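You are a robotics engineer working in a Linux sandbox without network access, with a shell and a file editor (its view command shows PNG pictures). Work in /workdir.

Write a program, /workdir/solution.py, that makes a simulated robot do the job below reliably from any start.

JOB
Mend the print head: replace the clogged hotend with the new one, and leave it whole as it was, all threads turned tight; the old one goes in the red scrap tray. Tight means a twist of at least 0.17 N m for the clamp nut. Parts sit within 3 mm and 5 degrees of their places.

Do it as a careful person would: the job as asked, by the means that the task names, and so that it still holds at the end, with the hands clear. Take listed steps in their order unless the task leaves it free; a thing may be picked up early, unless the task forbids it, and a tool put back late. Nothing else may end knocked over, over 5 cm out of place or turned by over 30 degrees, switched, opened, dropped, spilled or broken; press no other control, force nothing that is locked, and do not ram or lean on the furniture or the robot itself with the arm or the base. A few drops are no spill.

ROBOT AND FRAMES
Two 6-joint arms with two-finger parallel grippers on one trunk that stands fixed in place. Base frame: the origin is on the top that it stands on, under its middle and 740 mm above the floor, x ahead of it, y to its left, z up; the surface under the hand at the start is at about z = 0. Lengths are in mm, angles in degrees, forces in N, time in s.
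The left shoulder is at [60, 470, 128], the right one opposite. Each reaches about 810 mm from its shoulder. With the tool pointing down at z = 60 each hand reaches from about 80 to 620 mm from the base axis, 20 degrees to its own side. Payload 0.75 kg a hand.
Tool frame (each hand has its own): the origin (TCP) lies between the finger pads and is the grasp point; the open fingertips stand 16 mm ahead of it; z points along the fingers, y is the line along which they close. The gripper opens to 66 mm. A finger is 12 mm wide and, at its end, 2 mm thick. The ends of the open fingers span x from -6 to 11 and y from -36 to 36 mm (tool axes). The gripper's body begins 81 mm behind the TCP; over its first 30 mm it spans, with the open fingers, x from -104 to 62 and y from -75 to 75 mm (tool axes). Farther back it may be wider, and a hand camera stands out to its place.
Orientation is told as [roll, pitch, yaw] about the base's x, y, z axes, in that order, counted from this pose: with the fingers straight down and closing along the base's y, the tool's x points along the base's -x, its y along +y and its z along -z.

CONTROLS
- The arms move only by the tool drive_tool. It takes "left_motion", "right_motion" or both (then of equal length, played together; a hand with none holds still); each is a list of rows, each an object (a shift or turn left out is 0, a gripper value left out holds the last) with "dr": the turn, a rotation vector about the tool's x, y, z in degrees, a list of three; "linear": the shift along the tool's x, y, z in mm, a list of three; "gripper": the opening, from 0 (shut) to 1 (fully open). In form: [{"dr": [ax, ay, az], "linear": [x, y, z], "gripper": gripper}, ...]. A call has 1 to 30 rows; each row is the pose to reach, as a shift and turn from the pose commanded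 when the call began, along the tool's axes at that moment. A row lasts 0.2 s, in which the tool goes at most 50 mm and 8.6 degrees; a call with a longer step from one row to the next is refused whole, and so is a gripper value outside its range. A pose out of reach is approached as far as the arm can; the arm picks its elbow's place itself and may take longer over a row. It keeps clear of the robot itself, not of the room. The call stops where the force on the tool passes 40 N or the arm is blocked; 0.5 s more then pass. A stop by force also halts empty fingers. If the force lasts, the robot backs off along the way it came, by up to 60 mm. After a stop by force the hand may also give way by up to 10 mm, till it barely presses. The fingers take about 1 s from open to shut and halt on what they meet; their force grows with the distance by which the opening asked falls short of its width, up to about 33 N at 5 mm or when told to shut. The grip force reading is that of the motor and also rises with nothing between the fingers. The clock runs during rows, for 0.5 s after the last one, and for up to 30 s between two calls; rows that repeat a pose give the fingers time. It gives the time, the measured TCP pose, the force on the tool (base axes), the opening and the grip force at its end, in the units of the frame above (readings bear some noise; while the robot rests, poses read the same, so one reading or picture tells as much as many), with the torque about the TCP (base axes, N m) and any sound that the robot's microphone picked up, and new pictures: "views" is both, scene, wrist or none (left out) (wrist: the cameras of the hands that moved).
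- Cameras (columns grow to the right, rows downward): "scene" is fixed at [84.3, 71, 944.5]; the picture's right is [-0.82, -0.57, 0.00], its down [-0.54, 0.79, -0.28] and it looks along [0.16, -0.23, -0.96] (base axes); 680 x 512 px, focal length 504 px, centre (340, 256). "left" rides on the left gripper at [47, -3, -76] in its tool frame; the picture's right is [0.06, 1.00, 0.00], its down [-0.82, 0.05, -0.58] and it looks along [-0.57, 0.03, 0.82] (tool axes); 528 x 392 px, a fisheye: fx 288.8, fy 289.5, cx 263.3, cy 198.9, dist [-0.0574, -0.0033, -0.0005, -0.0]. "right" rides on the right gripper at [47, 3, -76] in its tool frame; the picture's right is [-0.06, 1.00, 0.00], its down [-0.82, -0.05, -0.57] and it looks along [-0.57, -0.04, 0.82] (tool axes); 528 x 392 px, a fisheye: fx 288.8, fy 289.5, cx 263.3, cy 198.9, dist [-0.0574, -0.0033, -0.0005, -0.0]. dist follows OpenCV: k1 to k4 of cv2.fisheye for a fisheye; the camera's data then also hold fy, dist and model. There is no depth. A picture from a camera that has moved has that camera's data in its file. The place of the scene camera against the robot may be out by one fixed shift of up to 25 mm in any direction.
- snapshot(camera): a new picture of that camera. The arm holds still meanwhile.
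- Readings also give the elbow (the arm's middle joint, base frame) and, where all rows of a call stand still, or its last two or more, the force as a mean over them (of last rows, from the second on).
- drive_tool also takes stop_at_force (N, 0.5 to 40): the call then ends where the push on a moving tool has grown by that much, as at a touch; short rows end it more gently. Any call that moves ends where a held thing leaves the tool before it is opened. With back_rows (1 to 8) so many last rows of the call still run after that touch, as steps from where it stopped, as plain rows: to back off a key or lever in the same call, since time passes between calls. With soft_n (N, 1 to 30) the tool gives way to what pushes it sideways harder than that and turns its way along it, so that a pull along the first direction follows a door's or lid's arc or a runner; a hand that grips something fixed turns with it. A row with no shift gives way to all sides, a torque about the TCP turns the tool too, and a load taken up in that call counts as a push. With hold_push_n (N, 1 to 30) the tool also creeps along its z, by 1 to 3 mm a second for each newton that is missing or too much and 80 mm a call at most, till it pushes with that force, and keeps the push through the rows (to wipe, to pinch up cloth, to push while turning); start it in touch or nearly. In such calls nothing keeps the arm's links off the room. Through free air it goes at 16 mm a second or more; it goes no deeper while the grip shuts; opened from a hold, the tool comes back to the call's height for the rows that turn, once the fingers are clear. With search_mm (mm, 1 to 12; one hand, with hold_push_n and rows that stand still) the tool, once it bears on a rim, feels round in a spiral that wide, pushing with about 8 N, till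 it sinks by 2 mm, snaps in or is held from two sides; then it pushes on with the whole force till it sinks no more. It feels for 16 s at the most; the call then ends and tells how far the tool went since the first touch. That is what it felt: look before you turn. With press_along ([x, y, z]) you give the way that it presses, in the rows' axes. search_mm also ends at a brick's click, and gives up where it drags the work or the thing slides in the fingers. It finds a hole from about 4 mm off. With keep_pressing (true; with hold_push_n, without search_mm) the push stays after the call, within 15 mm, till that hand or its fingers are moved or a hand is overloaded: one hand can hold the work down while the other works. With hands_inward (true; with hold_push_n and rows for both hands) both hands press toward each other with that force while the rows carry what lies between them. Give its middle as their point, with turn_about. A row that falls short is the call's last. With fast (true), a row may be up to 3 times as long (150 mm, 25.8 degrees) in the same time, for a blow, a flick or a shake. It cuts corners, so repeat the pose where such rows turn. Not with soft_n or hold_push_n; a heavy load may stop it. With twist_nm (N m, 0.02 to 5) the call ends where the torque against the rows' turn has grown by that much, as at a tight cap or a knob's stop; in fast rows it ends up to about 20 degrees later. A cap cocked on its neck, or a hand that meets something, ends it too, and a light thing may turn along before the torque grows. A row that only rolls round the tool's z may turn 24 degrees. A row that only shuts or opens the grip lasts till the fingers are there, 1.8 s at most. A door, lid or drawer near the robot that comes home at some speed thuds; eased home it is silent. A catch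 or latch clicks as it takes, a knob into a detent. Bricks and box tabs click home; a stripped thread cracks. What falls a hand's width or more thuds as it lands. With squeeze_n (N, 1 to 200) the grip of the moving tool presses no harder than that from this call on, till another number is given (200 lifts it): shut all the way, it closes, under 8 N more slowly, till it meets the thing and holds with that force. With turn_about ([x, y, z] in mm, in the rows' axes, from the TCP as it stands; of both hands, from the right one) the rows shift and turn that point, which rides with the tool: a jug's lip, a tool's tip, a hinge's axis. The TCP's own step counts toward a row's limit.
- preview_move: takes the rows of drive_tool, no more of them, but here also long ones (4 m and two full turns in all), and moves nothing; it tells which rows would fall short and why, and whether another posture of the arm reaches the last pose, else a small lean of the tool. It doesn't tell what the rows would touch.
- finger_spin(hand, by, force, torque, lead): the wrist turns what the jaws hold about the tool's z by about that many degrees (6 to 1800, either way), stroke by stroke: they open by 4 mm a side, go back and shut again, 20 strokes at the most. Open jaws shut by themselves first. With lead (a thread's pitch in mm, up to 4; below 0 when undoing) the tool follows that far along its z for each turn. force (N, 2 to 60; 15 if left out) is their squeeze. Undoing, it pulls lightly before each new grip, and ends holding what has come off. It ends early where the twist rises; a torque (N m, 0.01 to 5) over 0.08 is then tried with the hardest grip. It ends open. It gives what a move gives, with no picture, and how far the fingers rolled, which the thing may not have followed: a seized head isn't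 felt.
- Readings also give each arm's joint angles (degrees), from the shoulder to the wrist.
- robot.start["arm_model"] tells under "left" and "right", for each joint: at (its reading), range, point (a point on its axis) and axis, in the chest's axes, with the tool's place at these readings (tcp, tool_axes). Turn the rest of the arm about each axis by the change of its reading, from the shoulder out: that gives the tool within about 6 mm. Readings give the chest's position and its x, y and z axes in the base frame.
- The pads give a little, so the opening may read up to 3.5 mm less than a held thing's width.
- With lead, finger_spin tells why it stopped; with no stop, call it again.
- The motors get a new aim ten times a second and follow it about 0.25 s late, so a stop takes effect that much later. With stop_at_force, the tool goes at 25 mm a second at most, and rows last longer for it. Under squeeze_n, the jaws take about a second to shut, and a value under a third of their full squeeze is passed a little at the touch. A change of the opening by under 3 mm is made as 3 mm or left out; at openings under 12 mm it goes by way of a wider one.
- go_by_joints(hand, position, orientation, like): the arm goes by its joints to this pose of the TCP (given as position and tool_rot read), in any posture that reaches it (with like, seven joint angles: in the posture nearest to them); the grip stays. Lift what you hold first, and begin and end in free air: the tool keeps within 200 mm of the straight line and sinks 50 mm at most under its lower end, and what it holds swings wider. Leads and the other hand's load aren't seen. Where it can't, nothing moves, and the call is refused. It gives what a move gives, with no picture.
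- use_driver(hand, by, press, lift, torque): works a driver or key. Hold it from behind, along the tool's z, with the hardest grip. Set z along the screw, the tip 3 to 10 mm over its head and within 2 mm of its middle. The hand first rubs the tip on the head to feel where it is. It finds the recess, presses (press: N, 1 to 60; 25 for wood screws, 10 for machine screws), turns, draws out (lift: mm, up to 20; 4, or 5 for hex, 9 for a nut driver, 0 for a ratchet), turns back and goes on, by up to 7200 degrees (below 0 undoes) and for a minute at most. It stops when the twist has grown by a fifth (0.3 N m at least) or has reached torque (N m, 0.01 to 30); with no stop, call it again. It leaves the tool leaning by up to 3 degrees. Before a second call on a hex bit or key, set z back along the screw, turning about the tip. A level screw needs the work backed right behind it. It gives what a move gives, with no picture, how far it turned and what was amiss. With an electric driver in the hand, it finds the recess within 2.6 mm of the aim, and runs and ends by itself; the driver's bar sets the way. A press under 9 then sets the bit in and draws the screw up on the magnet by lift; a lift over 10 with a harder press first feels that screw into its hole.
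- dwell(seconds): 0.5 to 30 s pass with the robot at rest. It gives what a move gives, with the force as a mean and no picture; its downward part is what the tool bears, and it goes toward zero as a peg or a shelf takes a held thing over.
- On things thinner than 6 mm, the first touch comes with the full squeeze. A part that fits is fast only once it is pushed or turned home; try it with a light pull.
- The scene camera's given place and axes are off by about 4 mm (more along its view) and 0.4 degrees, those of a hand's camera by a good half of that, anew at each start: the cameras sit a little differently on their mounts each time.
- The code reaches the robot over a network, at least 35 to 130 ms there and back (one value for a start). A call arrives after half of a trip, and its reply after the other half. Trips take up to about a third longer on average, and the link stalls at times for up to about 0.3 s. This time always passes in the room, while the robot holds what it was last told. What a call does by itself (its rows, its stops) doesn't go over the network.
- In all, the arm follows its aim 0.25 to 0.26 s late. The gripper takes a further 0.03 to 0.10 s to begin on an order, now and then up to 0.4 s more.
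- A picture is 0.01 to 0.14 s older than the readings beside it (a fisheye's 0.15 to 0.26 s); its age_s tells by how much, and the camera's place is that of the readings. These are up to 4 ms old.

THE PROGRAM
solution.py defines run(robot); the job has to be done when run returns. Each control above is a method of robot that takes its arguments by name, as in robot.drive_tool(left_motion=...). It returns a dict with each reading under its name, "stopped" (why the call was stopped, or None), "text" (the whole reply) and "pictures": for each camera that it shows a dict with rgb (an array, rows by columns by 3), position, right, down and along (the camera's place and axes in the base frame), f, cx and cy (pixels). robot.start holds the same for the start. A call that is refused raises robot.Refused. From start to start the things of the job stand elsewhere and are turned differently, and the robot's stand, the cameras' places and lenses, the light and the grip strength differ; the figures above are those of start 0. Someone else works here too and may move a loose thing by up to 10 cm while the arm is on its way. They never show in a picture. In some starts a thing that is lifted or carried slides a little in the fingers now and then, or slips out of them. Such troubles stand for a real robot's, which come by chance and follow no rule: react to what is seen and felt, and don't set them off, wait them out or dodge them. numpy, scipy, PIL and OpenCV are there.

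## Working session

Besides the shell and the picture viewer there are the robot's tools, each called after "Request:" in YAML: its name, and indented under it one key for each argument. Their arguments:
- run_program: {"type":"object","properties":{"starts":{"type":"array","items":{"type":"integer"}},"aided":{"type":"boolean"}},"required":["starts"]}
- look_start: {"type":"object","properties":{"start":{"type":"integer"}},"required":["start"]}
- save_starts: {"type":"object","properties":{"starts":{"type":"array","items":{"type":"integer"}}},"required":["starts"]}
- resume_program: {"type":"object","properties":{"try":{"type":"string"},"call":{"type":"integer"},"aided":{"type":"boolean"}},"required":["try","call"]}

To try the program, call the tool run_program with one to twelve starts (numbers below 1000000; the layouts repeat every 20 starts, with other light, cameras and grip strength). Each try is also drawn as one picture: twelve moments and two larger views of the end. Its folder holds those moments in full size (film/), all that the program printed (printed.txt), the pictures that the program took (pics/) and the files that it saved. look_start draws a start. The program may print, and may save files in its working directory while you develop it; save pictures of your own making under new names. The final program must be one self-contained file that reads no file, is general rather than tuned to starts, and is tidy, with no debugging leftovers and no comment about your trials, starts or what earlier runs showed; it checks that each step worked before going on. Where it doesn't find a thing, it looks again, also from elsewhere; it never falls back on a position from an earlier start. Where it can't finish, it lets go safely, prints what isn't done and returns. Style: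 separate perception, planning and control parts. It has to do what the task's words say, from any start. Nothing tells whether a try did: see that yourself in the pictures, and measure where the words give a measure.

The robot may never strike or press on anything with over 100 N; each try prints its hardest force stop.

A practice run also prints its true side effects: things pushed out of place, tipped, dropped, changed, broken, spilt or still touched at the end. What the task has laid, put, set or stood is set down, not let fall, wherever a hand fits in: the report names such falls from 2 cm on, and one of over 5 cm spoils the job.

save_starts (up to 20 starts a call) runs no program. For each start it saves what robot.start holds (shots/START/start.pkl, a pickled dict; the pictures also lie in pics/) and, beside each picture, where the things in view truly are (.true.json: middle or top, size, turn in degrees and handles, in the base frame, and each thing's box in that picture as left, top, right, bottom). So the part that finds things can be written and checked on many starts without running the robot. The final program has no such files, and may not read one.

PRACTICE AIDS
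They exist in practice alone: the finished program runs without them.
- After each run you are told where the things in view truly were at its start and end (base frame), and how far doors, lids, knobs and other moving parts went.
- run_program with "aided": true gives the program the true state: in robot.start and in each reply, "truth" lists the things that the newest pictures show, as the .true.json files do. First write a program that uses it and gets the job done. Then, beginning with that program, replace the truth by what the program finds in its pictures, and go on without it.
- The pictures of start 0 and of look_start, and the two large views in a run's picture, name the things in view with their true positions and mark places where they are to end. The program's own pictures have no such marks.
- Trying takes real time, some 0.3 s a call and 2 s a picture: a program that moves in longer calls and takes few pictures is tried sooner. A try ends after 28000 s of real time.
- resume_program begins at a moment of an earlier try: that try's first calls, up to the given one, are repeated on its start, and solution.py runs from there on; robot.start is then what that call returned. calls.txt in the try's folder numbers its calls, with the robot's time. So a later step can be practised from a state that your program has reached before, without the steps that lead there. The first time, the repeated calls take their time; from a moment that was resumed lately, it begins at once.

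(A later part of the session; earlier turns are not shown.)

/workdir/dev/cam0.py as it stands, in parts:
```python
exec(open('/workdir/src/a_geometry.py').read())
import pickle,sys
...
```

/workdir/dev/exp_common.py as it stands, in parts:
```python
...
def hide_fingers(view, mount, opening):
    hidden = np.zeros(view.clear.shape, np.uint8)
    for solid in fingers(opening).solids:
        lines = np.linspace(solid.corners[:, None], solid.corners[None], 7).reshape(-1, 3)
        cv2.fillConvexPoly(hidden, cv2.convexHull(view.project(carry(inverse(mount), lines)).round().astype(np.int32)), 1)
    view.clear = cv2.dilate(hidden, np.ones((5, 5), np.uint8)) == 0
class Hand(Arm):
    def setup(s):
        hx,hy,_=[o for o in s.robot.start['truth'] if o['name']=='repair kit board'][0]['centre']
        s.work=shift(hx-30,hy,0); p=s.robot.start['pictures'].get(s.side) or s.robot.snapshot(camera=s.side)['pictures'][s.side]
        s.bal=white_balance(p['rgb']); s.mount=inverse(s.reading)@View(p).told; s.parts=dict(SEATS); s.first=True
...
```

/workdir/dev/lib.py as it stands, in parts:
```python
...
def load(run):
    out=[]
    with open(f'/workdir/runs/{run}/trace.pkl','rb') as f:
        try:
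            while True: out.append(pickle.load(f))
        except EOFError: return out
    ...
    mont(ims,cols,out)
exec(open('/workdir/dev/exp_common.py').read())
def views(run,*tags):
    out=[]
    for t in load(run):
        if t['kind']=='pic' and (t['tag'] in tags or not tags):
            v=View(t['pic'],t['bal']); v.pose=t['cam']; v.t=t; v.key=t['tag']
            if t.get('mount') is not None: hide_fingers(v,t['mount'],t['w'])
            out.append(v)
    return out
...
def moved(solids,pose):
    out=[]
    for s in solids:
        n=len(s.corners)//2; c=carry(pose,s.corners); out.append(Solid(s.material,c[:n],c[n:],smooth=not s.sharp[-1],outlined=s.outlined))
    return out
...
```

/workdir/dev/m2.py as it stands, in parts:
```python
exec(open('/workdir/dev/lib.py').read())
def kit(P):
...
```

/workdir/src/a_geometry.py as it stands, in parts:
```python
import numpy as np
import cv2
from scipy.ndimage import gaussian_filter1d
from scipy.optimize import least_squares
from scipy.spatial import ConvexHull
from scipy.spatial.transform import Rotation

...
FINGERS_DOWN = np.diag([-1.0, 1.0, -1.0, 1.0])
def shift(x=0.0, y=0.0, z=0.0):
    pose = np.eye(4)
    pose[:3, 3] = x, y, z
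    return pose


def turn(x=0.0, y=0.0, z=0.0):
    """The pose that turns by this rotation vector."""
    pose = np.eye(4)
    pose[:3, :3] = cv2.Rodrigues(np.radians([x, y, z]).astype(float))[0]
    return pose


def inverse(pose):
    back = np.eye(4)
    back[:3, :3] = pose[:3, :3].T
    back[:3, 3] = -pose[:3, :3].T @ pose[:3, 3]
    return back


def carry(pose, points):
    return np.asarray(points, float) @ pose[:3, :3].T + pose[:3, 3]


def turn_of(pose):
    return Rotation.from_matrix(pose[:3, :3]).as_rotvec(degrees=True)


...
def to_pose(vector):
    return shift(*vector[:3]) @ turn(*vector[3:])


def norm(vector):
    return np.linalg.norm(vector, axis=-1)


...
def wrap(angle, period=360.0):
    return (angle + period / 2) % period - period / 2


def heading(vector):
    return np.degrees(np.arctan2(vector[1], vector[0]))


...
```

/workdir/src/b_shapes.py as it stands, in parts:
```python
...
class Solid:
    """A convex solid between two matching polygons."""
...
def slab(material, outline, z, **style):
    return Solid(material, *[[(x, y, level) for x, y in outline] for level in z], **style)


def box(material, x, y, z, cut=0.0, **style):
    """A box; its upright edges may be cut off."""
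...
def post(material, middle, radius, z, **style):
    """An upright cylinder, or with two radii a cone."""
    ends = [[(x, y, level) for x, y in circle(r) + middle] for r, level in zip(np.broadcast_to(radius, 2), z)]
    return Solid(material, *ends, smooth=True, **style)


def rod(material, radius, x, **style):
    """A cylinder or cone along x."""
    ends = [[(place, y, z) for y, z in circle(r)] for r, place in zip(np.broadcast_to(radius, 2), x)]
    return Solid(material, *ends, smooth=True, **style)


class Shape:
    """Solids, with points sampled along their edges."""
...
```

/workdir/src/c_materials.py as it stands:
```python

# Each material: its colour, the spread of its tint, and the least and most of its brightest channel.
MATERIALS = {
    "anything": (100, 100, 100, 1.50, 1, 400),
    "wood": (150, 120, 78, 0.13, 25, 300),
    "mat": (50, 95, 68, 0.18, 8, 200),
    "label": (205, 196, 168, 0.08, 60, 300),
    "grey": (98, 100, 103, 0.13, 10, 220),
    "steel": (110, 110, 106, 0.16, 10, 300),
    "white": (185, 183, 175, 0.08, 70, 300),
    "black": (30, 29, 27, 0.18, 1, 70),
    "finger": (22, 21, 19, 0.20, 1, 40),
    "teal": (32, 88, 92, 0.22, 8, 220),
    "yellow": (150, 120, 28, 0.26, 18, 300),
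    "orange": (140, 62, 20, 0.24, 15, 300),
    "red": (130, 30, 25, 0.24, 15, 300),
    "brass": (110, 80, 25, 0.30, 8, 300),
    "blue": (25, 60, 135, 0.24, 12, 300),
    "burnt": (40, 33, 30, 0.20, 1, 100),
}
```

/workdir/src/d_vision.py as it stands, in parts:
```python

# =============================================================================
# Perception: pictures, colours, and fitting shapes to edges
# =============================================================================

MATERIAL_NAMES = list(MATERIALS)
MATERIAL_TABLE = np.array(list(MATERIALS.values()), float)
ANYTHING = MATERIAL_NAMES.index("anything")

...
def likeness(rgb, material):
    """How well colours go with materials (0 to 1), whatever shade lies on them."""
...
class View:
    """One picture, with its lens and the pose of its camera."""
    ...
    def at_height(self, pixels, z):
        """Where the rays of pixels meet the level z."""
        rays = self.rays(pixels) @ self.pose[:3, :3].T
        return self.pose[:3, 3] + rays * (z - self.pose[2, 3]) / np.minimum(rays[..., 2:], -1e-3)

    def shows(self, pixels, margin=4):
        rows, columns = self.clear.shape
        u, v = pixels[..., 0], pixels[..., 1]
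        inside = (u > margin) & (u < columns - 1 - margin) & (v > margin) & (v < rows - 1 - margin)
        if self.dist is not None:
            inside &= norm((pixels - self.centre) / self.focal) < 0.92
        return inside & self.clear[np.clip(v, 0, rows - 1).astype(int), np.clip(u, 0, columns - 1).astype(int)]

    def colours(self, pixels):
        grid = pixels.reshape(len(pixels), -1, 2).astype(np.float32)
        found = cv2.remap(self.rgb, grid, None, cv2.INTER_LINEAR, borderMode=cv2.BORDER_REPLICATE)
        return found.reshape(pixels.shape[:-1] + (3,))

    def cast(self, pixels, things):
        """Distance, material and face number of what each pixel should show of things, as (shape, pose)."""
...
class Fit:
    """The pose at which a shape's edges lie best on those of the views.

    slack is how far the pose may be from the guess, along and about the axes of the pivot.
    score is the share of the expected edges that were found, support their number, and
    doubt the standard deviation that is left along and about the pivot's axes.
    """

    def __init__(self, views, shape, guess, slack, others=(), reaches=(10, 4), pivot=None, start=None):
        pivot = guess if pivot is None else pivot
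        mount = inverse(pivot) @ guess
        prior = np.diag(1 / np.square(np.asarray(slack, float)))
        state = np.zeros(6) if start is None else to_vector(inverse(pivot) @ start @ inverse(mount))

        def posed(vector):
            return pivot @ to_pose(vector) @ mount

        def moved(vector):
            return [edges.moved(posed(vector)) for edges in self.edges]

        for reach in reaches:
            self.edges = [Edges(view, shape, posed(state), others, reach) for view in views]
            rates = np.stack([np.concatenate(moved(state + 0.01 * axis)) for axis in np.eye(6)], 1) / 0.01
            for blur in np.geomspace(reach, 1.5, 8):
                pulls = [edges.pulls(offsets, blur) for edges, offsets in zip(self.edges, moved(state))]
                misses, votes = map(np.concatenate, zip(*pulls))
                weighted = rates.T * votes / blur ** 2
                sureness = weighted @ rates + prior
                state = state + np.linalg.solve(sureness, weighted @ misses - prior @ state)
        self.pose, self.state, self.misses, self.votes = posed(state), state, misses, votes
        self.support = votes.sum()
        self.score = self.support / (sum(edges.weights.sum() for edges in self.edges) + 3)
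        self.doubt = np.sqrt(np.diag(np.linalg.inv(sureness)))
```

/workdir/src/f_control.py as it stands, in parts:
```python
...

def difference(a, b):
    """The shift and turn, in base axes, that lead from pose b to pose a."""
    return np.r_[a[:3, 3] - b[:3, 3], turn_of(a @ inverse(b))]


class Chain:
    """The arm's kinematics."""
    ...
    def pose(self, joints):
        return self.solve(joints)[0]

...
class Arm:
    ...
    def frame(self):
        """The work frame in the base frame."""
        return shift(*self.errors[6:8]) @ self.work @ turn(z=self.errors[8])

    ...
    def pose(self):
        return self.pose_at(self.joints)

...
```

View /workdir/view/a.png

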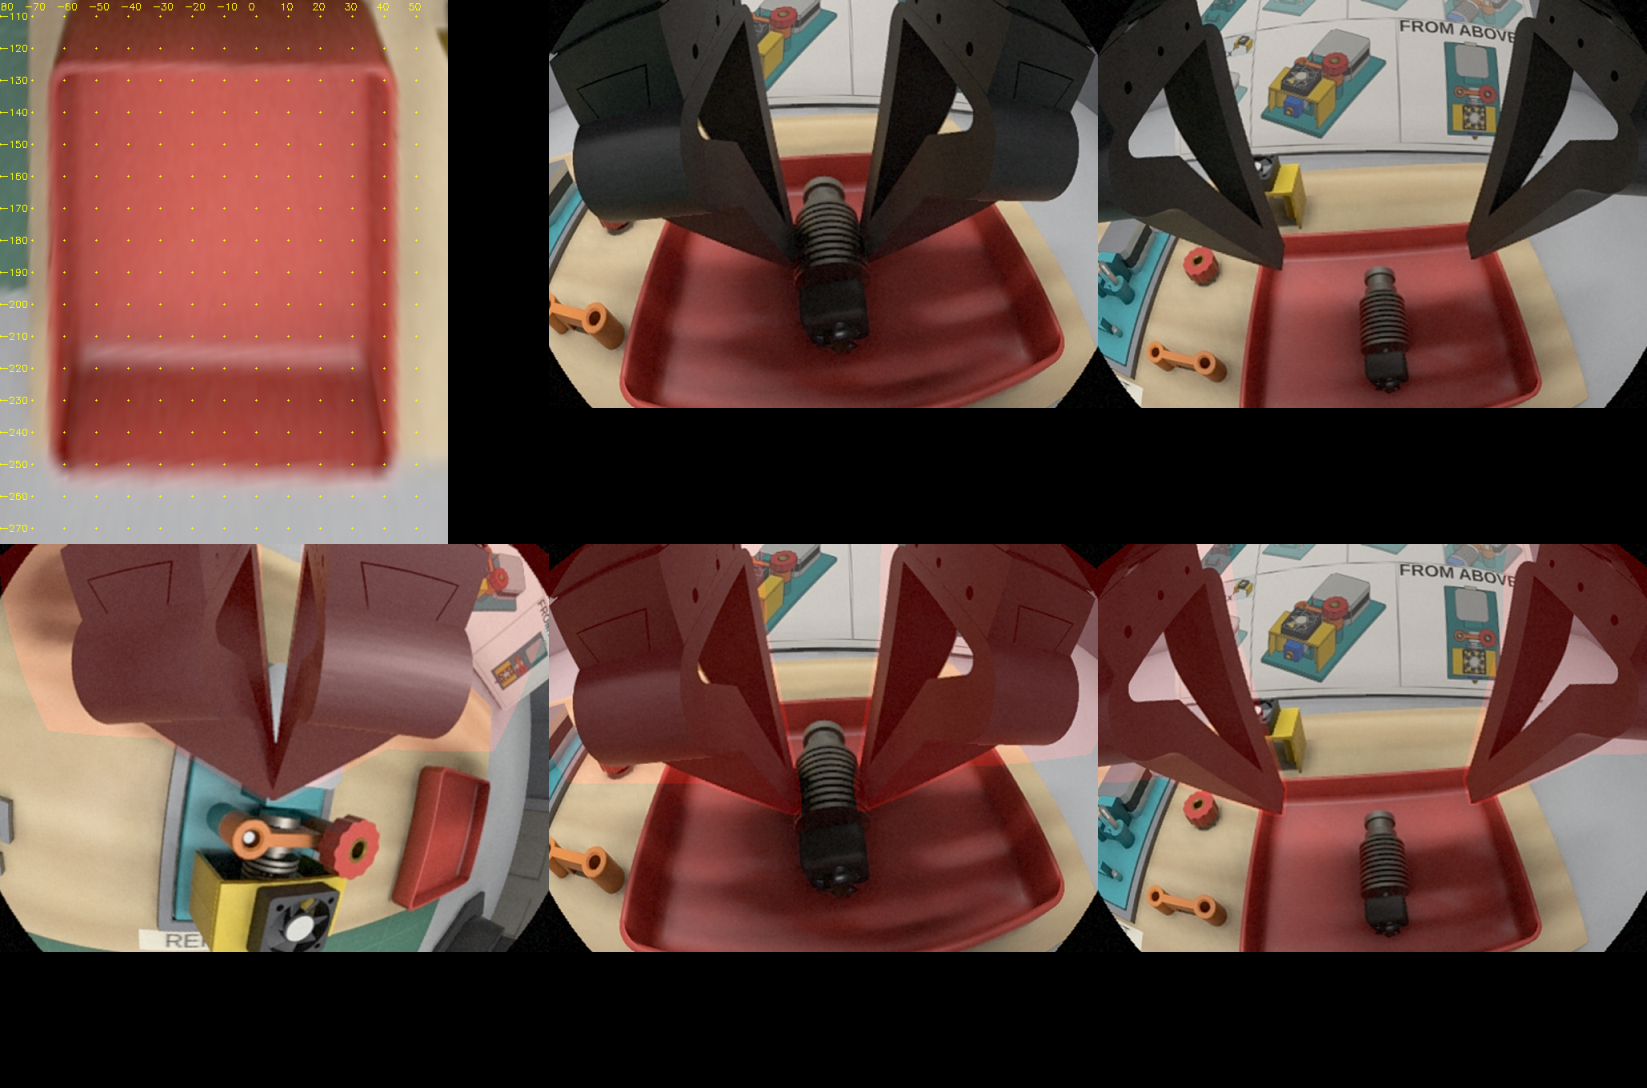

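```bash
cd /workdir && cat > src/c_parts.py <<'EOF'

# The work frame rides on the kit: its origin lies on the table under the middle of the clamp,
# and its x runs along the hotend, toward the motor.
BOARD_TOP = 9.3
BOARD_X, BOARD_Y = (-79.8, 140.0), (-300.0, 300.0)
STUD_TOP = 52.0
THREAD_PITCH = 1.0
MOTOR_TOP = (19.0, 3.0, 39.3)


def cradle(y):
    return [box("grey", (-44.6, -34.6), (y - 5.8, y + 5.8), (BOARD_TOP, 15.5)),
            box("grey", (-26.6, -8.8), (y - 8.7, y + 8.7), (BOARD_TOP, 13.5)),
            box("grey", (-26.6, -8.8), (y + 8.7, y + 13.8), (BOARD_TOP, 16.5)),
            box("grey", (-26.6, -8.8), (y - 13.8, y - 8.7), (BOARD_TOP, 16.5))]


def hotend(block, nozzle):
    corners = carry(turn(y=90), box(block, (-7.9, 7.9), (-7.9, 7.9), (-26.6, -14.8), cut=0.5).corners)
    return Shape([Solid(block, corners[:8], corners[8:]), rod(nozzle, 3.5, (-29.6, -26.6)),
                  rod("steel", 11, (-11.6, 16.2)), rod("steel", 5, (16.2, 18), outlined=False),
                  rod("steel", 7.9, (18, 22)), rod("steel", 6, (22, 28.2)), rod("steel", 7.9, (28.2, 32))], spacing=1.0)


def fingers(opening):
    """Both fingers, in the tool's frame."""
    solids = []
    for side in (-1, 1):
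        def section(x, y, z):
            return [(x[i], side * (opening / 2 + y[j]), z) for i, j in ((0, 0), (1, 0), (1, 1), (0, 1))]
        tip, knuckle = section((-1.16, 8.55), (-0.08, 2.28), 16), section((-30, 32), (6, 29), -50)
        solids += [Solid("finger", tip, section((-21.35, 19.94), (5.61, 26.7), -40)),
                   Solid("finger", section((-21, 23), (5, 29), -37), knuckle, outlined=False),
                   Solid("finger", knuckle, section((-30, 27), (6, 29), -75), outlined=False)]
    return Shape(solids, spacing=1.0)


GRIPPER_BODY = Shape([
    box("finger", (-24, 24), (-75, 75), (-105, -73)),
    box("finger", (20, 62), (-10, 10), (-100, -73)),
    box("finger", (-106, -30), (-27, 27), (-145, -95)),
    box("finger", (-32, 32), (-32, 32), (-235, -100)),
], spacing=15)
CARRIAGE = Shape([
    box("teal", (-52, 63), (-34, 34), (9, 15.4)),
    box("steel", (20, 62), (-21, 21), (15.3, 23.1), cut=3.9),
    box("black", (20.1, 61.9), (-20.9, 20.9), (23.1, 31.8), cut=3.9, outlined=False),
    box("steel", (20, 62), (-21, 21), (31.8, 39.2), cut=3.9),
    box("teal", (11, 20), (-12, 12), (15.3, 39.3)),
    *[post("teal", (0, y), 7, (15.3, 31)) for y in (-18, 18)],
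    post("steel", (0, -18), 2.94, (31, 50.8)),
    post("steel", (0, 18), 2.88, (31, 41.1)),
    *[post("steel", (-31, y), 2.26, (15.3, 22.8)) for y in (-22.45, 22.45)],
])
KIT = Shape([
    box("wood", BOARD_X, BOARD_Y, (0, BOARD_TOP)),
    box("label", (-76, -62), (-50, 50), (8, BOARD_TOP + 0.2)),
    box("grey", (-59, 70.5), (-40.4, 40.4), (BOARD_TOP, 15.1)),
    box("black", (-52.7, 64.7), (-34.7, 34.7), (9, 15.12), outlined=False),
    *cradle(125), *cradle(200), *CARRIAGE.solids,
])


@dataclass(eq=False)
class Part:
    """A loose thing."""

    name: str
    shape: Shape
    colour: str               # the material that it is spotted by
    patch: float              # how many square mm of that show, roughly
    twins: list               # the turns that leave it looking the same
    stances: list             # the turns in which it can lie on a flat top
    seat: np.ndarray = None   # its pose in the print head
    entry: float = 0.0        # how far over its seat it can first meet the head
    grip: np.ndarray = None   # the tool's pose on it while it is fitted
    width: float = 0.0        # across that grip


def leaning(x, y, z, lean=0.0, yaw=0.0):
    """A tool pose with the fingers down, leaning toward its camera, which then sees under what it holds."""
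    return shift(x, y, z) @ turn(z=yaw) @ turn(y=-lean) @ FINGERS_DOWN


def turns(axis, step, span=360):
    return [turn(**{axis: angle}) for angle in range(0, span, step)]


SHROUD = Part("fan shroud", Shape([
    box("yellow", (-16, 16), (-28, 28), (30.7, 32.7)),
    box("yellow", (-16, 16), (26, 28), (0, 30.7)),
    box("yellow", (-16, 16), (-28, -26), (0, 30.7)),
    *[post("yellow", (0, y), 5.4, (0, 30.7), outlined=False) for y in (-22.5, 22.5)],
    box("black", (-15, 15), (-15, 15), (32.7, 42.7), cut=1.2),
    post("white", (0, 0), 5.85, (35, 42.72)),
], spacing=1.0), "yellow", 1300, turns("z", 180), turns("y", 90, 270) + [turn(x=90)],
    seat=shift(-31, 0, 15.3), entry=8.5, grip=leaning(1, 0, 34.5, 20), width=56)
NUT = Part("clamp nut", Shape([
    post("red", (0, 0), 11.57, (0, 14)),
    post("brass", (0, 0), 4.8, (-0.02, 14.02)),
], spacing=1.0), "red", 500, turns("z", 10), turns("y", 90, 180),
    seat=shift(0, -18, 45), entry=7.5, grip=leaning(0, 0, 19), width=23.5)
CLAMP = Part("hotend clamp", Shape([
    box("orange", (-2.6, 2.6), (-12, 12), (6.3, 14)),
    *[box("orange", (-2.55, 2.55), y, (0.3, 6.3)) for y in ((-12, -6.3), (6.3, 12))],
    *[post("orange", (0, y), 6.9, (0, 14)) for y in (-18, 18)],
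    *[post("black", (0, y), 3.1, (-0.02, 14.02)) for y in (-18, 18)],
], spacing=1.0), "orange", 550, turns("z", 180), turns("y", 90, 270),
    seat=shift(0, 0, 31), entry=21.5, grip=leaning(0.3, 0, 20, 15), width=50)
OLD, NEW = (Part(name, hotend(block, nozzle), block, 280, turns("x", 90), turns("x", 30, 90),
                 seat=shift(-25, 0, 31), entry=8.5, grip=leaning(7, 0, 10, 15), width=22)
            for name, block, nozzle in (("clogged hotend", "burnt", "burnt"), ("new hotend", "blue", "brass")))
TRAY = Part("scrap tray", Shape([
    box("red", (-53, 53), (-63, 63), (0, 3.5), cut=3),
    *[box("red", x, (-62, 62), (1, 21.7)) for x in ((-55, -52), (52, 55))],
    *[box("red", (-52, 52), y, (1, 21.7)) for y in ((-65, -62), (62, 65))],
], spacing=3.0), "red", 14000, turns("z", 180), [np.eye(4)])
BOARD = Part("repair kit", KIT, "teal", 3500, [np.eye(4)], [np.eye(4)])
EOF
python3 - <<'EOF'
import re
p='/workdir/src/a_geometry.py'; s=open(p).read()
s=s.replace("import numpy as np\nimport cv2\nfrom scipy.ndimage import gaussian_filter1d\nfrom scipy.optimize import least_squares\nfrom scipy.spatial import ConvexHull\n",'''"""Replace a print head's clogged hotend.

The right hand takes off shroud, nut and clamp, lays the old hotend in the scrap tray, and builds the
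head up again round the new one. The left hand holds the carriage down while the shroud is pulled and
fetches what the right cannot reach. Every pose comes from fitting the things' shapes to the pictures.
"""

from dataclasses import dataclass
from itertools import product

import cv2
import numpy as np
from scipy.ndimage import gaussian_filter1d
''')
s+='''

def difference(a, b):
    """The shift and turn, along and about the outer axes, that lead from pose b to pose a."""
    return np.r_[a[:3, 3] - b[:3, 3], turn_of(a @ inverse(b))]
'''
open(p,'w').write(s)
p='/workdir/src/c_materials.py'; s=open(p).read()
s='''

# =============================================================================
# The things of the job
# =============================================================================

'''+s.lstrip('\n').replace('"steel": (110, 110, 106, 0.16','"steel": (110, 110, 106, 0.22')
open(p,'w').write(s)
p='/workdir/src/d_vision.py'; s=open(p).read()
s=s.replace('''    doubt the standard deviation that is left along and about the pivot's axes.''','''    spread the covariance that is left along and about the pivot's axes.''')
s=s.replace("self.doubt = np.sqrt(np.diag(np.linalg.inv(sureness)))","self.spread = np.linalg.inv(sureness)")
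s=s.replace('''    def colours(self, pixels):''','''    def mask_out(self, shape, pose):
        """Leave aside the pixels that this shape covers."""
        covered = np.zeros(self.clear.shape, np.uint8)
        for solid in shape.solids:
            points = np.linspace(solid.corners[:, None], solid.corners[None], 7).reshape(-1, 3)
            outline = cv2.convexHull(self.pixels(carry(pose, points)).round().astype(np.int32))
            cv2.fillConvexPoly(covered, outline, 1)
        self.clear &= cv2.dilate(covered, np.ones((5, 5), np.uint8)) == 0

    def colours(self, pixels):''')
open(p,'w').write(s)
EOF
cat > src/e_finding.py <<'EOF'


# =============================================================================
# Perception: finding the things
# =============================================================================

BENCH_X, BENCH_Y = (-300.0, 165.0), (-380.0, 380.0)
BACKGROUNDS = ("wood", "mat", "grey")


def colour_balance(rgb):
    """Gains for red, green and blue that make the greys in a picture grey, and then the wood like wood."""
    colours = rgb[::2, ::2].reshape(-1, 3).astype(float)
    colours = colours[(colours.min(1) > 20) & (colours.max(1) > 50) & (colours.max(1) < 250)]
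    gains = np.ones(3)
    for colour, spread in (((100, 100, 100), 0.3), (MATERIALS["wood"][:3], 0.2)):
        ratios = colours * gains / np.array(colour)
        ratios = ratios / ratios[:, 1:2]
        alike = ratios[norm(np.log(ratios)) < spread]
        if len(alike) > 1000:
            gains = gains / np.median(alike, 0)
    return gains


def coloured(view, material):
    """Which pixels show this material rather than the bench."""
    rgb = cv2.GaussianBlur(view.rgb, (0, 0), 0.8)
    like, *rivals = (likeness(rgb, MATERIAL_NAMES.index(name)) for name in (material, *BACKGROUNDS))
    return (like > 0.4) & (like >= np.max(rivals, 0)) & view.clear


def patches(view, part, others, anywhere=False):
    """The middle pixels of patches on the bench that have the part's colour and about its size."""
    mask = coloured(view, part.colour)
    pixels = np.argwhere(mask)[:, ::-1]
    points = view.at_height(pixels, 20)
    keep = view.shows(pixels) & (anywhere | within(points, BENCH_X, BENCH_Y))
    keep[keep] = view.cast(pixels[keep], others)[1] != MATERIAL_NAMES.index(part.colour)
    if not keep.any():
        return []
    mask[mask] = keep
    pixels, sizes = pixels[keep], norm(points[keep] - view.pose[:3, 3]) / view.focal[0]
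    bridge = 1 + int(0.35 * np.sqrt(part.patch) / np.median(sizes))
    labels = cv2.connectedComponents(cv2.dilate(mask.astype(np.uint8), np.ones((bridge, bridge), np.uint8)))[1][mask]
    oddness = np.abs(np.log(np.bincount(labels, sizes ** 2) / part.patch + 1e-9))
    return [pixels[labels == label].mean(0) for label in np.argsort(oddness)[:4] if oddness[label] < 1.6]


def within(points, x, y):
    return (points[..., 0] > x[0]) & (points[..., 0] < x[1]) & (points[..., 1] > y[0]) & (points[..., 1] < y[1])


def rendering(view, shape, pose, others):
    """Sample pixels that should show the shape, and the material of each."""
    corners = np.clip(view.pixels(carry(pose, shape.points[::3])), 0, view.clear.shape[::-1])
    count = 90 if shape is KIT else 28
    pixels = np.stack(np.meshgrid(*np.linspace(corners.min(0), corners.max(0), count).T), -1).reshape(-1, 2)
    pixels = pixels[view.shows(pixels)]
    distance, material, _ = view.cast(pixels, [(shape, pose)])
    seen = np.isfinite(distance)
    seen[seen] = view.cast(pixels[seen], others)[0] > distance[seen] - 1
    return pixels[seen], material[seen]


def colour_match(view, shape, pose, others):
    """How well the picture has the shape's colours where it should, each material counting alike (0 to 1)."""
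    pixels, materials = rendering(view, shape, pose, others)
    if len(pixels) < 20:
        return 0.0
    weights = 1 / (np.bincount(materials)[materials] + 0.1 * len(pixels))
    return np.average(likeness(view.colours(pixels), materials), weights=weights)


def best_fit(view, shape, trials, slack, others, reaches, pivot=None):
    """The best fit from several (guess, start) pairs; its merit rates edges and colours together."""
    fits = [Fit([view], shape, guess, slack, others, reaches, pivot, start) for guess, start in trials]
    for fit in fits:
        fit.merit = fit.score * colour_match(view, shape, fit.pose, others)
    return max(fits, key=lambda fit: fit.merit, default=None)


def fit_near(view, part, guess, slack, others):
    """Fit a part that should be within a few times slack of the guess."""
    nudges = [np.zeros(6)] + [sign * axis * slack for axis in np.eye(6) for sign in (-1, 1)
                              if axis @ slack >= axis @ (2, 2, 2, 8, 8, 8)]
    return best_fit(view, part.shape, [(guess, guess @ to_pose(nudge)) for nudge in nudges], slack, others, (10, 5, 3))


def laid(part, stance, x, y, yaw=0.0):
    """The part's pose when it lies on the board or the table."""
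    level = BOARD_TOP if part is not BOARD and within(np.array([x, y]), BOARD_X, BOARD_Y) else 0.0
    return shift(x, y, level - carry(stance, part.shape.corners)[:, 2].min()) @ turn(z=yaw) @ stance


def aimed(view, part, pose, pixel, others):
    """The pose, shifted on the level till the part's colour would be centred on the pixel."""
    pixels, materials = rendering(view, part.shape, pose, others)
    marked = pixels[materials == MATERIAL_NAMES.index(part.colour)]
    if not len(marked):
        return pose
    wanted, drawn = view.at_height(np.array([pixel, marked.mean(0)]), 20)
    return shift(*(wanted - drawn)) @ pose


def fit_at_patch(view, part, pixel, others, slack):
    """Fit a part that lies in any stance and heading where this pixel looks."""
    x, y, _ = view.at_height(pixel, 20)
    poses = [aimed(view, part, laid(part, stance, x, y, yaw), pixel, others)
             for stance in part.stances for yaw in range(0, 360, 15)]
    poses.sort(key=lambda pose: -colour_match(view, part.shape, pose, others))
    return best_fit(view, part.shape, [(pose, pose) for pose in poses[:10]], slack, others, (10, 5, 3))


def search(view, part, others, anywhere=False):
    """Fits of the part at every patch of its colour, the best first."""
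    fits = [fit_at_patch(view, part, pixel, others, (6, 6, 4, 6, 6, 10)) for pixel in patches(view, part, others, anywhere)]
    return sorted(fits, key=lambda fit: -fit.merit)


def is_bare(view, outline, others):
    """Whether nothing but wood shows where the board should be seen inside this outline."""
    shape = Shape([slab("wood", outline, (BOARD_TOP, BOARD_TOP + 1))])
    pixels, materials = rendering(view, shape, np.eye(4), others)
    return len(pixels) < 20 or np.mean(likeness(view.colours(pixels), materials) < 0.15) < 0.12
EOF
python3 - <<'EOF'
s=open('/workdir/dev/lib.py').read()
s=s.replace("exec(open('/workdir/dev/exp_common.py').read())\n","").replace("hide_fingers(v,t['mount'],t['w'])","v.mask_out(fingers(t['w']),v.pose@inverse(t['mount']))")
open('/workdir/dev/lib.py','w').write(s)
EOF
cat > dev/t_scene.py <<'EOF'
exec(open('/workdir/dev/lib.py').read())
for n in range(20):
    st=pickle.load(open(f'shots/{n}/start.pkl','rb')); p=st['pictures']['scene']
    tr={o['name']:o for o in json.load(open(_g.glob(f'shots/{n}/pics/*scene*.true.json')[0]))['things'] if 'centre' in o}
    t=time.time(); bal=colour_balance(p['rgb']); v=View(p,bal)
    whole=Part('kit',Shape(KIT.solids+sum((moved(q.shape.solids,q.seat) for q in (SHROUD,NUT,CLAMP)),[])),'teal',3500,[np.eye(4)],[np.eye(4)])
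    KIT0=KIT; KIT=whole.shape
    F=search(v,whole,[],True); KIT=KIT0
    s=f'{n} {bal} kit '+' '.join('%.2f'%f.merit for f in F)
    if F:
        f=F[0]; s+=f" {f.pose[:3,3]-np.array(tr['repair kit board']['centre'])+[30,0,8]} {turn_of(f.pose)}"
        v.pose=inverse(f.pose)@v.pose; oth=[(whole.shape,np.eye(4))]
        for part,name in ((NEW,'new hotend'),(TRAY,'red scrap tray')):
            G=search(v,part,oth); s+=' | '+' '.join('%.2f'%g.merit for g in G)
            if G and name in tr: s+=f" {(G[0].pose[:3,3]-np.array(tr[name]['centre'])+np.array(tr['repair kit board']['centre'])-[30,0,8]).round()} {wrap(heading(G[0].pose[:3,0])-tr[name]['yaw']-90,180):.0f}"
    print(s.replace('  ',' '),'%.1fs'%(time.time()-t))
EOF
python3 dev/t_scene.py
```

```text
0 [1.07 1.  0.94] kit  0.3s
1 [1.04 1.  0.91] kit  0.2s
2 [0.95 1.  0.99] kit  0.2s
3 [1.07 1.  0.9 ] kit  0.2s
4 [1.05 1.  0.91] kit  0.3s
5 [1.05 1.  0.92] kit  0.2s
6 [1.02 1.  0.95] kit 0.04 [343.67 70.71 -0.51] [-0.97 2.35 91.44] | |  2.1s
7 [1.04 1.  0.94] kit  0.2s
8 [0.98 1.  0.99] kit  0.2s
9 [1.  1.  0.94] kit  0.2s
10 [1.04 1.  0.91] kit  0.2s
11 [1.04 1.  0.93] kit 0.34 [ 8.29  1.85 -12.35] [0.16 0.36 0.12] | | 0.27 [ 1. -1. -13.] -0 3.3s
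12 [0.98 1.  0.97] kit  0.2s
13 [1.01 1.  0.94] kit  0.2s
14 [1.02 1.  0.94] kit  0.2s
15 [1.1 1.  0.87] kit  0.2s
16 [1.02 1.  0.88] kit  0.2s
17 [0.91 1.  1.01] kit  0.2s
18 [0.99 1.  0.97] kit  0.2s
19 [1.05 1.  0.91] kit  0.2s
```

```bash
cd /workdir && ls && ls src dev old old/src1 && wc -l src/*.py && cat src/a_geometry.py src/b_shapes.py src/c_materials.py src/c_parts.py
```

```text
dev
old
pics
runs
shots
solution.py
src
start0
view
dev:
base.py
cam0.py
ctl0.py
debug.py
exp_common.py
f1.py
f2.py
f3.py
fitlib.py
hold.py
last.sh
lib.py
m2.py
mkexp.sh
model1.py
mont.py
mounts004.pkl
poses004.pkl
show.py
t_scene.py
tr.py

old:
exp_common.py
src1

old/src1:
a_geometry.py
b_shapes.py
c_materials.py
c_parts.py
d_vision.py
f_control.py

src:
a_geometry.py
b_shapes.py
c_materials.py
c_parts.py
d_vision.py
e_finding.py
f_control.py
   89 src/a_geometry.py
   89 src/b_shapes.py
   25 src/c_materials.py
  118 src/c_parts.py
  210 src/d_vision.py
  124 src/e_finding.py
  185 src/f_control.py
  840 total
"""Replace a print head's clogged hotend.

The right hand takes off shroud, nut and clamp, lays the old hotend in the scrap tray, and builds the
head up again round the new one. The left hand holds the carriage down while the shroud is pulled and
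fetches what the right cannot reach. Every pose comes from fitting the things' shapes to the pictures.
"""

from dataclasses import dataclass
from itertools import product

import cv2
import numpy as np
from scipy.ndimage import gaussian_filter1d
from scipy.spatial.transform import Rotation

# =============================================================================
# Geometry: poses are 4 x 4 matrices, lengths in mm, angles in degrees
# =============================================================================

FINGERS_DOWN = np.diag([-1.0, 1.0, -1.0, 1.0])


def shift(x=0.0, y=0.0, z=0.0):
    pose = np.eye(4)
    pose[:3, 3] = x, y, z
    return pose


def turn(x=0.0, y=0.0, z=0.0):
    """The pose that turns by this rotation vector."""
    pose = np.eye(4)
    pose[:3, :3] = cv2.Rodrigues(np.radians([x, y, z]).astype(float))[0]
    return pose


def inverse(pose):
    back = np.eye(4)
    back[:3, :3] = pose[:3, :3].T
    back[:3, 3] = -pose[:3, :3].T @ pose[:3, 3]
    return back


def carry(pose, points):
    return np.asarray(points, float) @ pose[:3, :3].T + pose[:3, 3]


def turn_of(pose):
    return Rotation.from_matrix(pose[:3, :3]).as_rotvec(degrees=True)


def to_vector(pose):
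    return np.r_[pose[:3, 3], turn_of(pose)]


def to_pose(vector):
    return shift(*vector[:3]) @ turn(*vector[3:])


def norm(vector):
    return np.linalg.norm(vector, axis=-1)


def unit(vector):
    vector = np.asarray(vector, float)
    return vector / np.maximum(norm(vector), 1e-12)[..., None]


def wrap(angle, period=360.0):
    return (angle + period / 2) % period - period / 2


def heading(vector):
    return np.degrees(np.arctan2(vector[1], vector[0]))


def angle_between(a, b):
    return np.degrees(np.arccos(np.clip(unit(a) @ unit(b), -1, 1)))


def gap(a, b):
    """Distance and angle between two poses."""
    between = to_vector(inverse(a) @ b)
    return norm(between[:3]), norm(between[3:])



def difference(a, b):
    """The shift and turn, along and about the outer axes, that lead from pose b to pose a."""
    return np.r_[a[:3, 3] - b[:3, 3], turn_of(a @ inverse(b))]

# =============================================================================
# Shapes: every thing is drawn as a few convex solids
# =============================================================================


class Solid:
    """A convex solid between two matching polygons."""

    def __init__(self, material, foot, top, smooth=False, outlined=True):
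        foot, top = np.asarray(foot, float), np.asarray(top, float)
        self.material, self.outlined = material, outlined
        self.corners = np.vstack([foot, top])
        self.middle = self.corners.mean(0)
        self.radius = norm(self.corners - self.middle).max()
        foot_next, top_next = np.roll(foot, -1, 0), np.roll(top, -1, 0)
        normals = unit(np.vstack([np.cross(top_next - foot, top - foot_next),
                                  np.cross(foot, foot_next).sum(0), np.cross(top, top_next).sum(0)]))
        anchors = np.vstack([(foot + foot_next + top + top_next) / 4, foot.mean(0), top.mean(0)])
        self.normals = normals * np.sign(((anchors - self.middle) * normals).sum(1))[:, None]
        self.offsets = (self.normals * anchors).sum(1)
        n = len(foot)
        side = np.arange(n)
        self.starts = np.vstack([foot, top, foot])
        self.ends = np.vstack([foot_next, top_next, top])
        self.faces = np.c_[np.r_[side, side, side], np.r_[[n] * n, [n + 1] * n, np.roll(side, 1)]]
        self.sharp = np.r_[[True] * (2 * n), [not smooth] * n]

    def hit(self, origin, rays):
        """How far each ray goes till it enters the solid, and by which face."""
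        rate = rays @ self.normals.T
        rate[np.abs(rate) < 1e-9] = 1e-9
        reach = (self.offsets - self.normals @ origin) / rate
        entries = np.where(rate < 0, reach, -np.inf)
        entry = entries.max(1)
        leave = np.where(rate > 0, reach, np.inf).min(1)
        return np.where((entry < leave) & (entry > 0), entry, np.inf), entries.argmax(1)


def slab(material, outline, z, **style):
    return Solid(material, *[[(x, y, level) for x, y in outline] for level in z], **style)


def box(material, x, y, z, cut=0.0, **style):
    """A box; its upright edges may be cut off."""
    (x0, x1), (y0, y1) = x, y
    if not cut:
        return slab(material, [(x0, y0), (x1, y0), (x1, y1), (x0, y1)], z, **style)
    return slab(material, [(x0, y0 + cut), (x0 + cut, y0), (x1 - cut, y0), (x1, y0 + cut),
                           (x1, y1 - cut), (x1 - cut, y1), (x0 + cut, y1), (x0, y1 - cut)], z, **style)


def circle(radius, sides=32):
    angles = np.arange(sides) * 2 * np.pi / sides
    return radius * np.c_[np.cos(angles), np.sin(angles)]


def post(material, middle, radius, z, **style):
    """An upright cylinder, or with two radii a cone."""
    ends = [[(x, y, level) for x, y in circle(r) + middle] for r, level in zip(np.broadcast_to(radius, 2), z)]
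    return Solid(material, *ends, smooth=True, **style)


def rod(material, radius, x, **style):
    """A cylinder or cone along x."""
    ends = [[(place, y, z) for y, z in circle(r)] for r, place in zip(np.broadcast_to(radius, 2), x)]
    return Solid(material, *ends, smooth=True, **style)


class Shape:
    """Solids, with points sampled along their edges."""

    def __init__(self, solids, spacing=1.5):
        self.solids = solids
        self.corners = np.vstack([solid.corners for solid in solids])
        columns = []
        for index, solid in enumerate(solids):
            if not solid.outlined:
                continue
            spans = solid.ends - solid.starts
            counts = np.clip(np.round(norm(spans) / spacing), 1, 90).astype(int)
            edge = np.repeat(np.arange(len(counts)), counts)
            part = np.concatenate([(np.arange(count) + 0.5) / count for count in counts])
            weight = np.minimum(norm(spans) / counts / spacing, 1.0)
            columns.append((solid.starts[edge] + part[:, None] * spans[edge], unit(spans)[edge],
                            solid.normals[solid.faces[edge]], solid.sharp[edge], weight[edge],
                            np.full(len(edge), index), edge, part))
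        (self.points, self.tangents, self.sides, self.sharp, self.weights, self.owner, self.edge, self.part) = map(np.concatenate, zip(*columns))



# =============================================================================
# The things of the job
# =============================================================================

# Each material: its colour, the spread of its tint, and the least and most of its brightest channel.
MATERIALS = {
    "anything": (100, 100, 100, 1.50, 1, 400),
    "wood": (150, 120, 78, 0.13, 25, 300),
    "mat": (50, 95, 68, 0.18, 8, 200),
    "label": (205, 196, 168, 0.08, 60, 300),
    "grey": (98, 100, 103, 0.13, 10, 220),
    "steel": (110, 110, 106, 0.22, 10, 300),
    "white": (185, 183, 175, 0.08, 70, 300),
    "black": (30, 29, 27, 0.18, 1, 70),
    "finger": (22, 21, 19, 0.20, 1, 40),
    "teal": (32, 88, 92, 0.22, 8, 220),
    "yellow": (150, 120, 28, 0.26, 18, 300),
    "orange": (140, 62, 20, 0.24, 15, 300),
    "red": (130, 30, 25, 0.24, 15, 300),
    "brass": (110, 80, 25, 0.30, 8, 300),
    "blue": (25, 60, 135, 0.24, 12, 300),
    "burnt": (40, 33, 30, 0.20, 1, 100),
}

# The work frame rides on the kit: its origin lies on the table under the middle of the clamp,
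# and its x runs along the hotend, toward the motor.
BOARD_TOP = 9.3
BOARD_X, BOARD_Y = (-79.8, 140.0), (-300.0, 300.0)
STUD_TOP = 52.0
THREAD_PITCH = 1.0
MOTOR_TOP = (19.0, 3.0, 39.3)


def cradle(y):
    return [box("grey", (-44.6, -34.6), (y - 5.8, y + 5.8), (BOARD_TOP, 15.5)),
            box("grey", (-26.6, -8.8), (y - 8.7, y + 8.7), (BOARD_TOP, 13.5)),
            box("grey", (-26.6, -8.8), (y + 8.7, y + 13.8), (BOARD_TOP, 16.5)),
            box("grey", (-26.6, -8.8), (y - 13.8, y - 8.7), (BOARD_TOP, 16.5))]


def hotend(block, nozzle):
    corners = carry(turn(y=90), box(block, (-7.9, 7.9), (-7.9, 7.9), (-26.6, -14.8), cut=0.5).corners)
    return Shape([Solid(block, corners[:8], corners[8:]), rod(nozzle, 3.5, (-29.6, -26.6)),
                  rod("steel", 11, (-11.6, 16.2)), rod("steel", 5, (16.2, 18), outlined=False),
                  rod("steel", 7.9, (18, 22)), rod("steel", 6, (22, 28.2)), rod("steel", 7.9, (28.2, 32))], spacing=1.0)


def fingers(opening):
    """Both fingers, in the tool's frame."""
    solids = []
    for side in (-1, 1):
        def section(x, y, z):
            return [(x[i], side * (opening / 2 + y[j]), z) for i, j in ((0, 0), (1, 0), (1, 1), (0, 1))]
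        tip, knuckle = section((-1.16, 8.55), (-0.08, 2.28), 16), section((-30, 32), (6, 29), -50)
        solids += [Solid("finger", tip, section((-21.35, 19.94), (5.61, 26.7), -40)),
                   Solid("finger", section((-21, 23), (5, 29), -37), knuckle, outlined=False),
                   Solid("finger", knuckle, section((-30, 27), (6, 29), -75), outlined=False)]
    return Shape(solids, spacing=1.0)


GRIPPER_BODY = Shape([
    box("finger", (-24, 24), (-75, 75), (-105, -73)),
    box("finger", (20, 62), (-10, 10), (-100, -73)),
    box("finger", (-106, -30), (-27, 27), (-145, -95)),
    box("finger", (-32, 32), (-32, 32), (-235, -100)),
], spacing=15)
CARRIAGE = Shape([
    box("teal", (-52, 63), (-34, 34), (9, 15.4)),
    box("steel", (20, 62), (-21, 21), (15.3, 23.1), cut=3.9),
    box("black", (20.1, 61.9), (-20.9, 20.9), (23.1, 31.8), cut=3.9, outlined=False),
    box("steel", (20, 62), (-21, 21), (31.8, 39.2), cut=3.9),
    box("teal", (11, 20), (-12, 12), (15.3, 39.3)),
    *[post("teal", (0, y), 7, (15.3, 31)) for y in (-18, 18)],
    post("steel", (0, -18), 2.94, (31, 50.8)),
    post("steel", (0, 18), 2.88, (31, 41.1)),
    *[post("steel", (-31, y), 2.26, (15.3, 22.8)) for y in (-22.45, 22.45)],
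])
KIT = Shape([
    box("wood", BOARD_X, BOARD_Y, (0, BOARD_TOP)),
    box("label", (-76, -62), (-50, 50), (8, BOARD_TOP + 0.2)),
    box("grey", (-59, 70.5), (-40.4, 40.4), (BOARD_TOP, 15.1)),
    box("black", (-52.7, 64.7), (-34.7, 34.7), (9, 15.12), outlined=False),
    *cradle(125), *cradle(200), *CARRIAGE.solids,
])


@dataclass(eq=False)
class Part:
    """A loose thing."""

    name: str
    shape: Shape
    colour: str               # the material that it is spotted by
    patch: float              # how many square mm of that show, roughly
    twins: list               # the turns that leave it looking the same
    stances: list             # the turns in which it can lie on a flat top
    seat: np.ndarray = None   # its pose in the print head
    entry: float = 0.0        # how far over its seat it can first meet the head
    grip: np.ndarray = None   # the tool's pose on it while it is fitted
    width: float = 0.0        # across that grip


def leaning(x, y, z, lean=0.0, yaw=0.0):
    """A tool pose with the fingers down, leaning toward its camera, which then sees under what it holds."""
    return shift(x, y, z) @ turn(z=yaw) @ turn(y=-lean) @ FINGERS_DOWN


def turns(axis, step, span=360):
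    return [turn(**{axis: angle}) for angle in range(0, span, step)]


SHROUD = Part("fan shroud", Shape([
    box("yellow", (-16, 16), (-28, 28), (30.7, 32.7)),
    box("yellow", (-16, 16), (26, 28), (0, 30.7)),
    box("yellow", (-16, 16), (-28, -26), (0, 30.7)),
    *[post("yellow", (0, y), 5.4, (0, 30.7), outlined=False) for y in (-22.5, 22.5)],
    box("black", (-15, 15), (-15, 15), (32.7, 42.7), cut=1.2),
    post("white", (0, 0), 5.85, (35, 42.72)),
], spacing=1.0), "yellow", 1300, turns("z", 180), turns("y", 90, 270) + [turn(x=90)],
    seat=shift(-31, 0, 15.3), entry=8.5, grip=leaning(1, 0, 34.5, 20), width=56)
NUT = Part("clamp nut", Shape([
    post("red", (0, 0), 11.57, (0, 14)),
    post("brass", (0, 0), 4.8, (-0.02, 14.02)),
], spacing=1.0), "red", 500, turns("z", 10), turns("y", 90, 180),
    seat=shift(0, -18, 45), entry=7.5, grip=leaning(0, 0, 19), width=23.5)
CLAMP = Part("hotend clamp", Shape([
    box("orange", (-2.6, 2.6), (-12, 12), (6.3, 14)),
    *[box("orange", (-2.55, 2.55), y, (0.3, 6.3)) for y in ((-12, -6.3), (6.3, 12))],
    *[post("orange", (0, y), 6.9, (0, 14)) for y in (-18, 18)],
    *[post("black", (0, y), 3.1, (-0.02, 14.02)) for y in (-18, 18)],
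], spacing=1.0), "orange", 550, turns("z", 180), turns("y", 90, 270),
    seat=shift(0, 0, 31), entry=21.5, grip=leaning(0.3, 0, 20, 15), width=50)
OLD, NEW = (Part(name, hotend(block, nozzle), block, 280, turns("x", 90), turns("x", 30, 90),
                 seat=shift(-25, 0, 31), entry=8.5, grip=leaning(7, 0, 10, 15), width=22)
            for name, block, nozzle in (("clogged hotend", "burnt", "burnt"), ("new hotend", "blue", "brass")))
TRAY = Part("scrap tray", Shape([
    box("red", (-53, 53), (-63, 63), (0, 3.5), cut=3),
    *[box("red", x, (-62, 62), (1, 21.7)) for x in ((-55, -52), (52, 55))],
    *[box("red", (-52, 52), y, (1, 21.7)) for y in ((-65, -62), (62, 65))],
], spacing=3.0), "red", 14000, turns("z", 180), [np.eye(4)])
BOARD = Part("repair kit", KIT, "teal", 3500, [np.eye(4)], [np.eye(4)])
```

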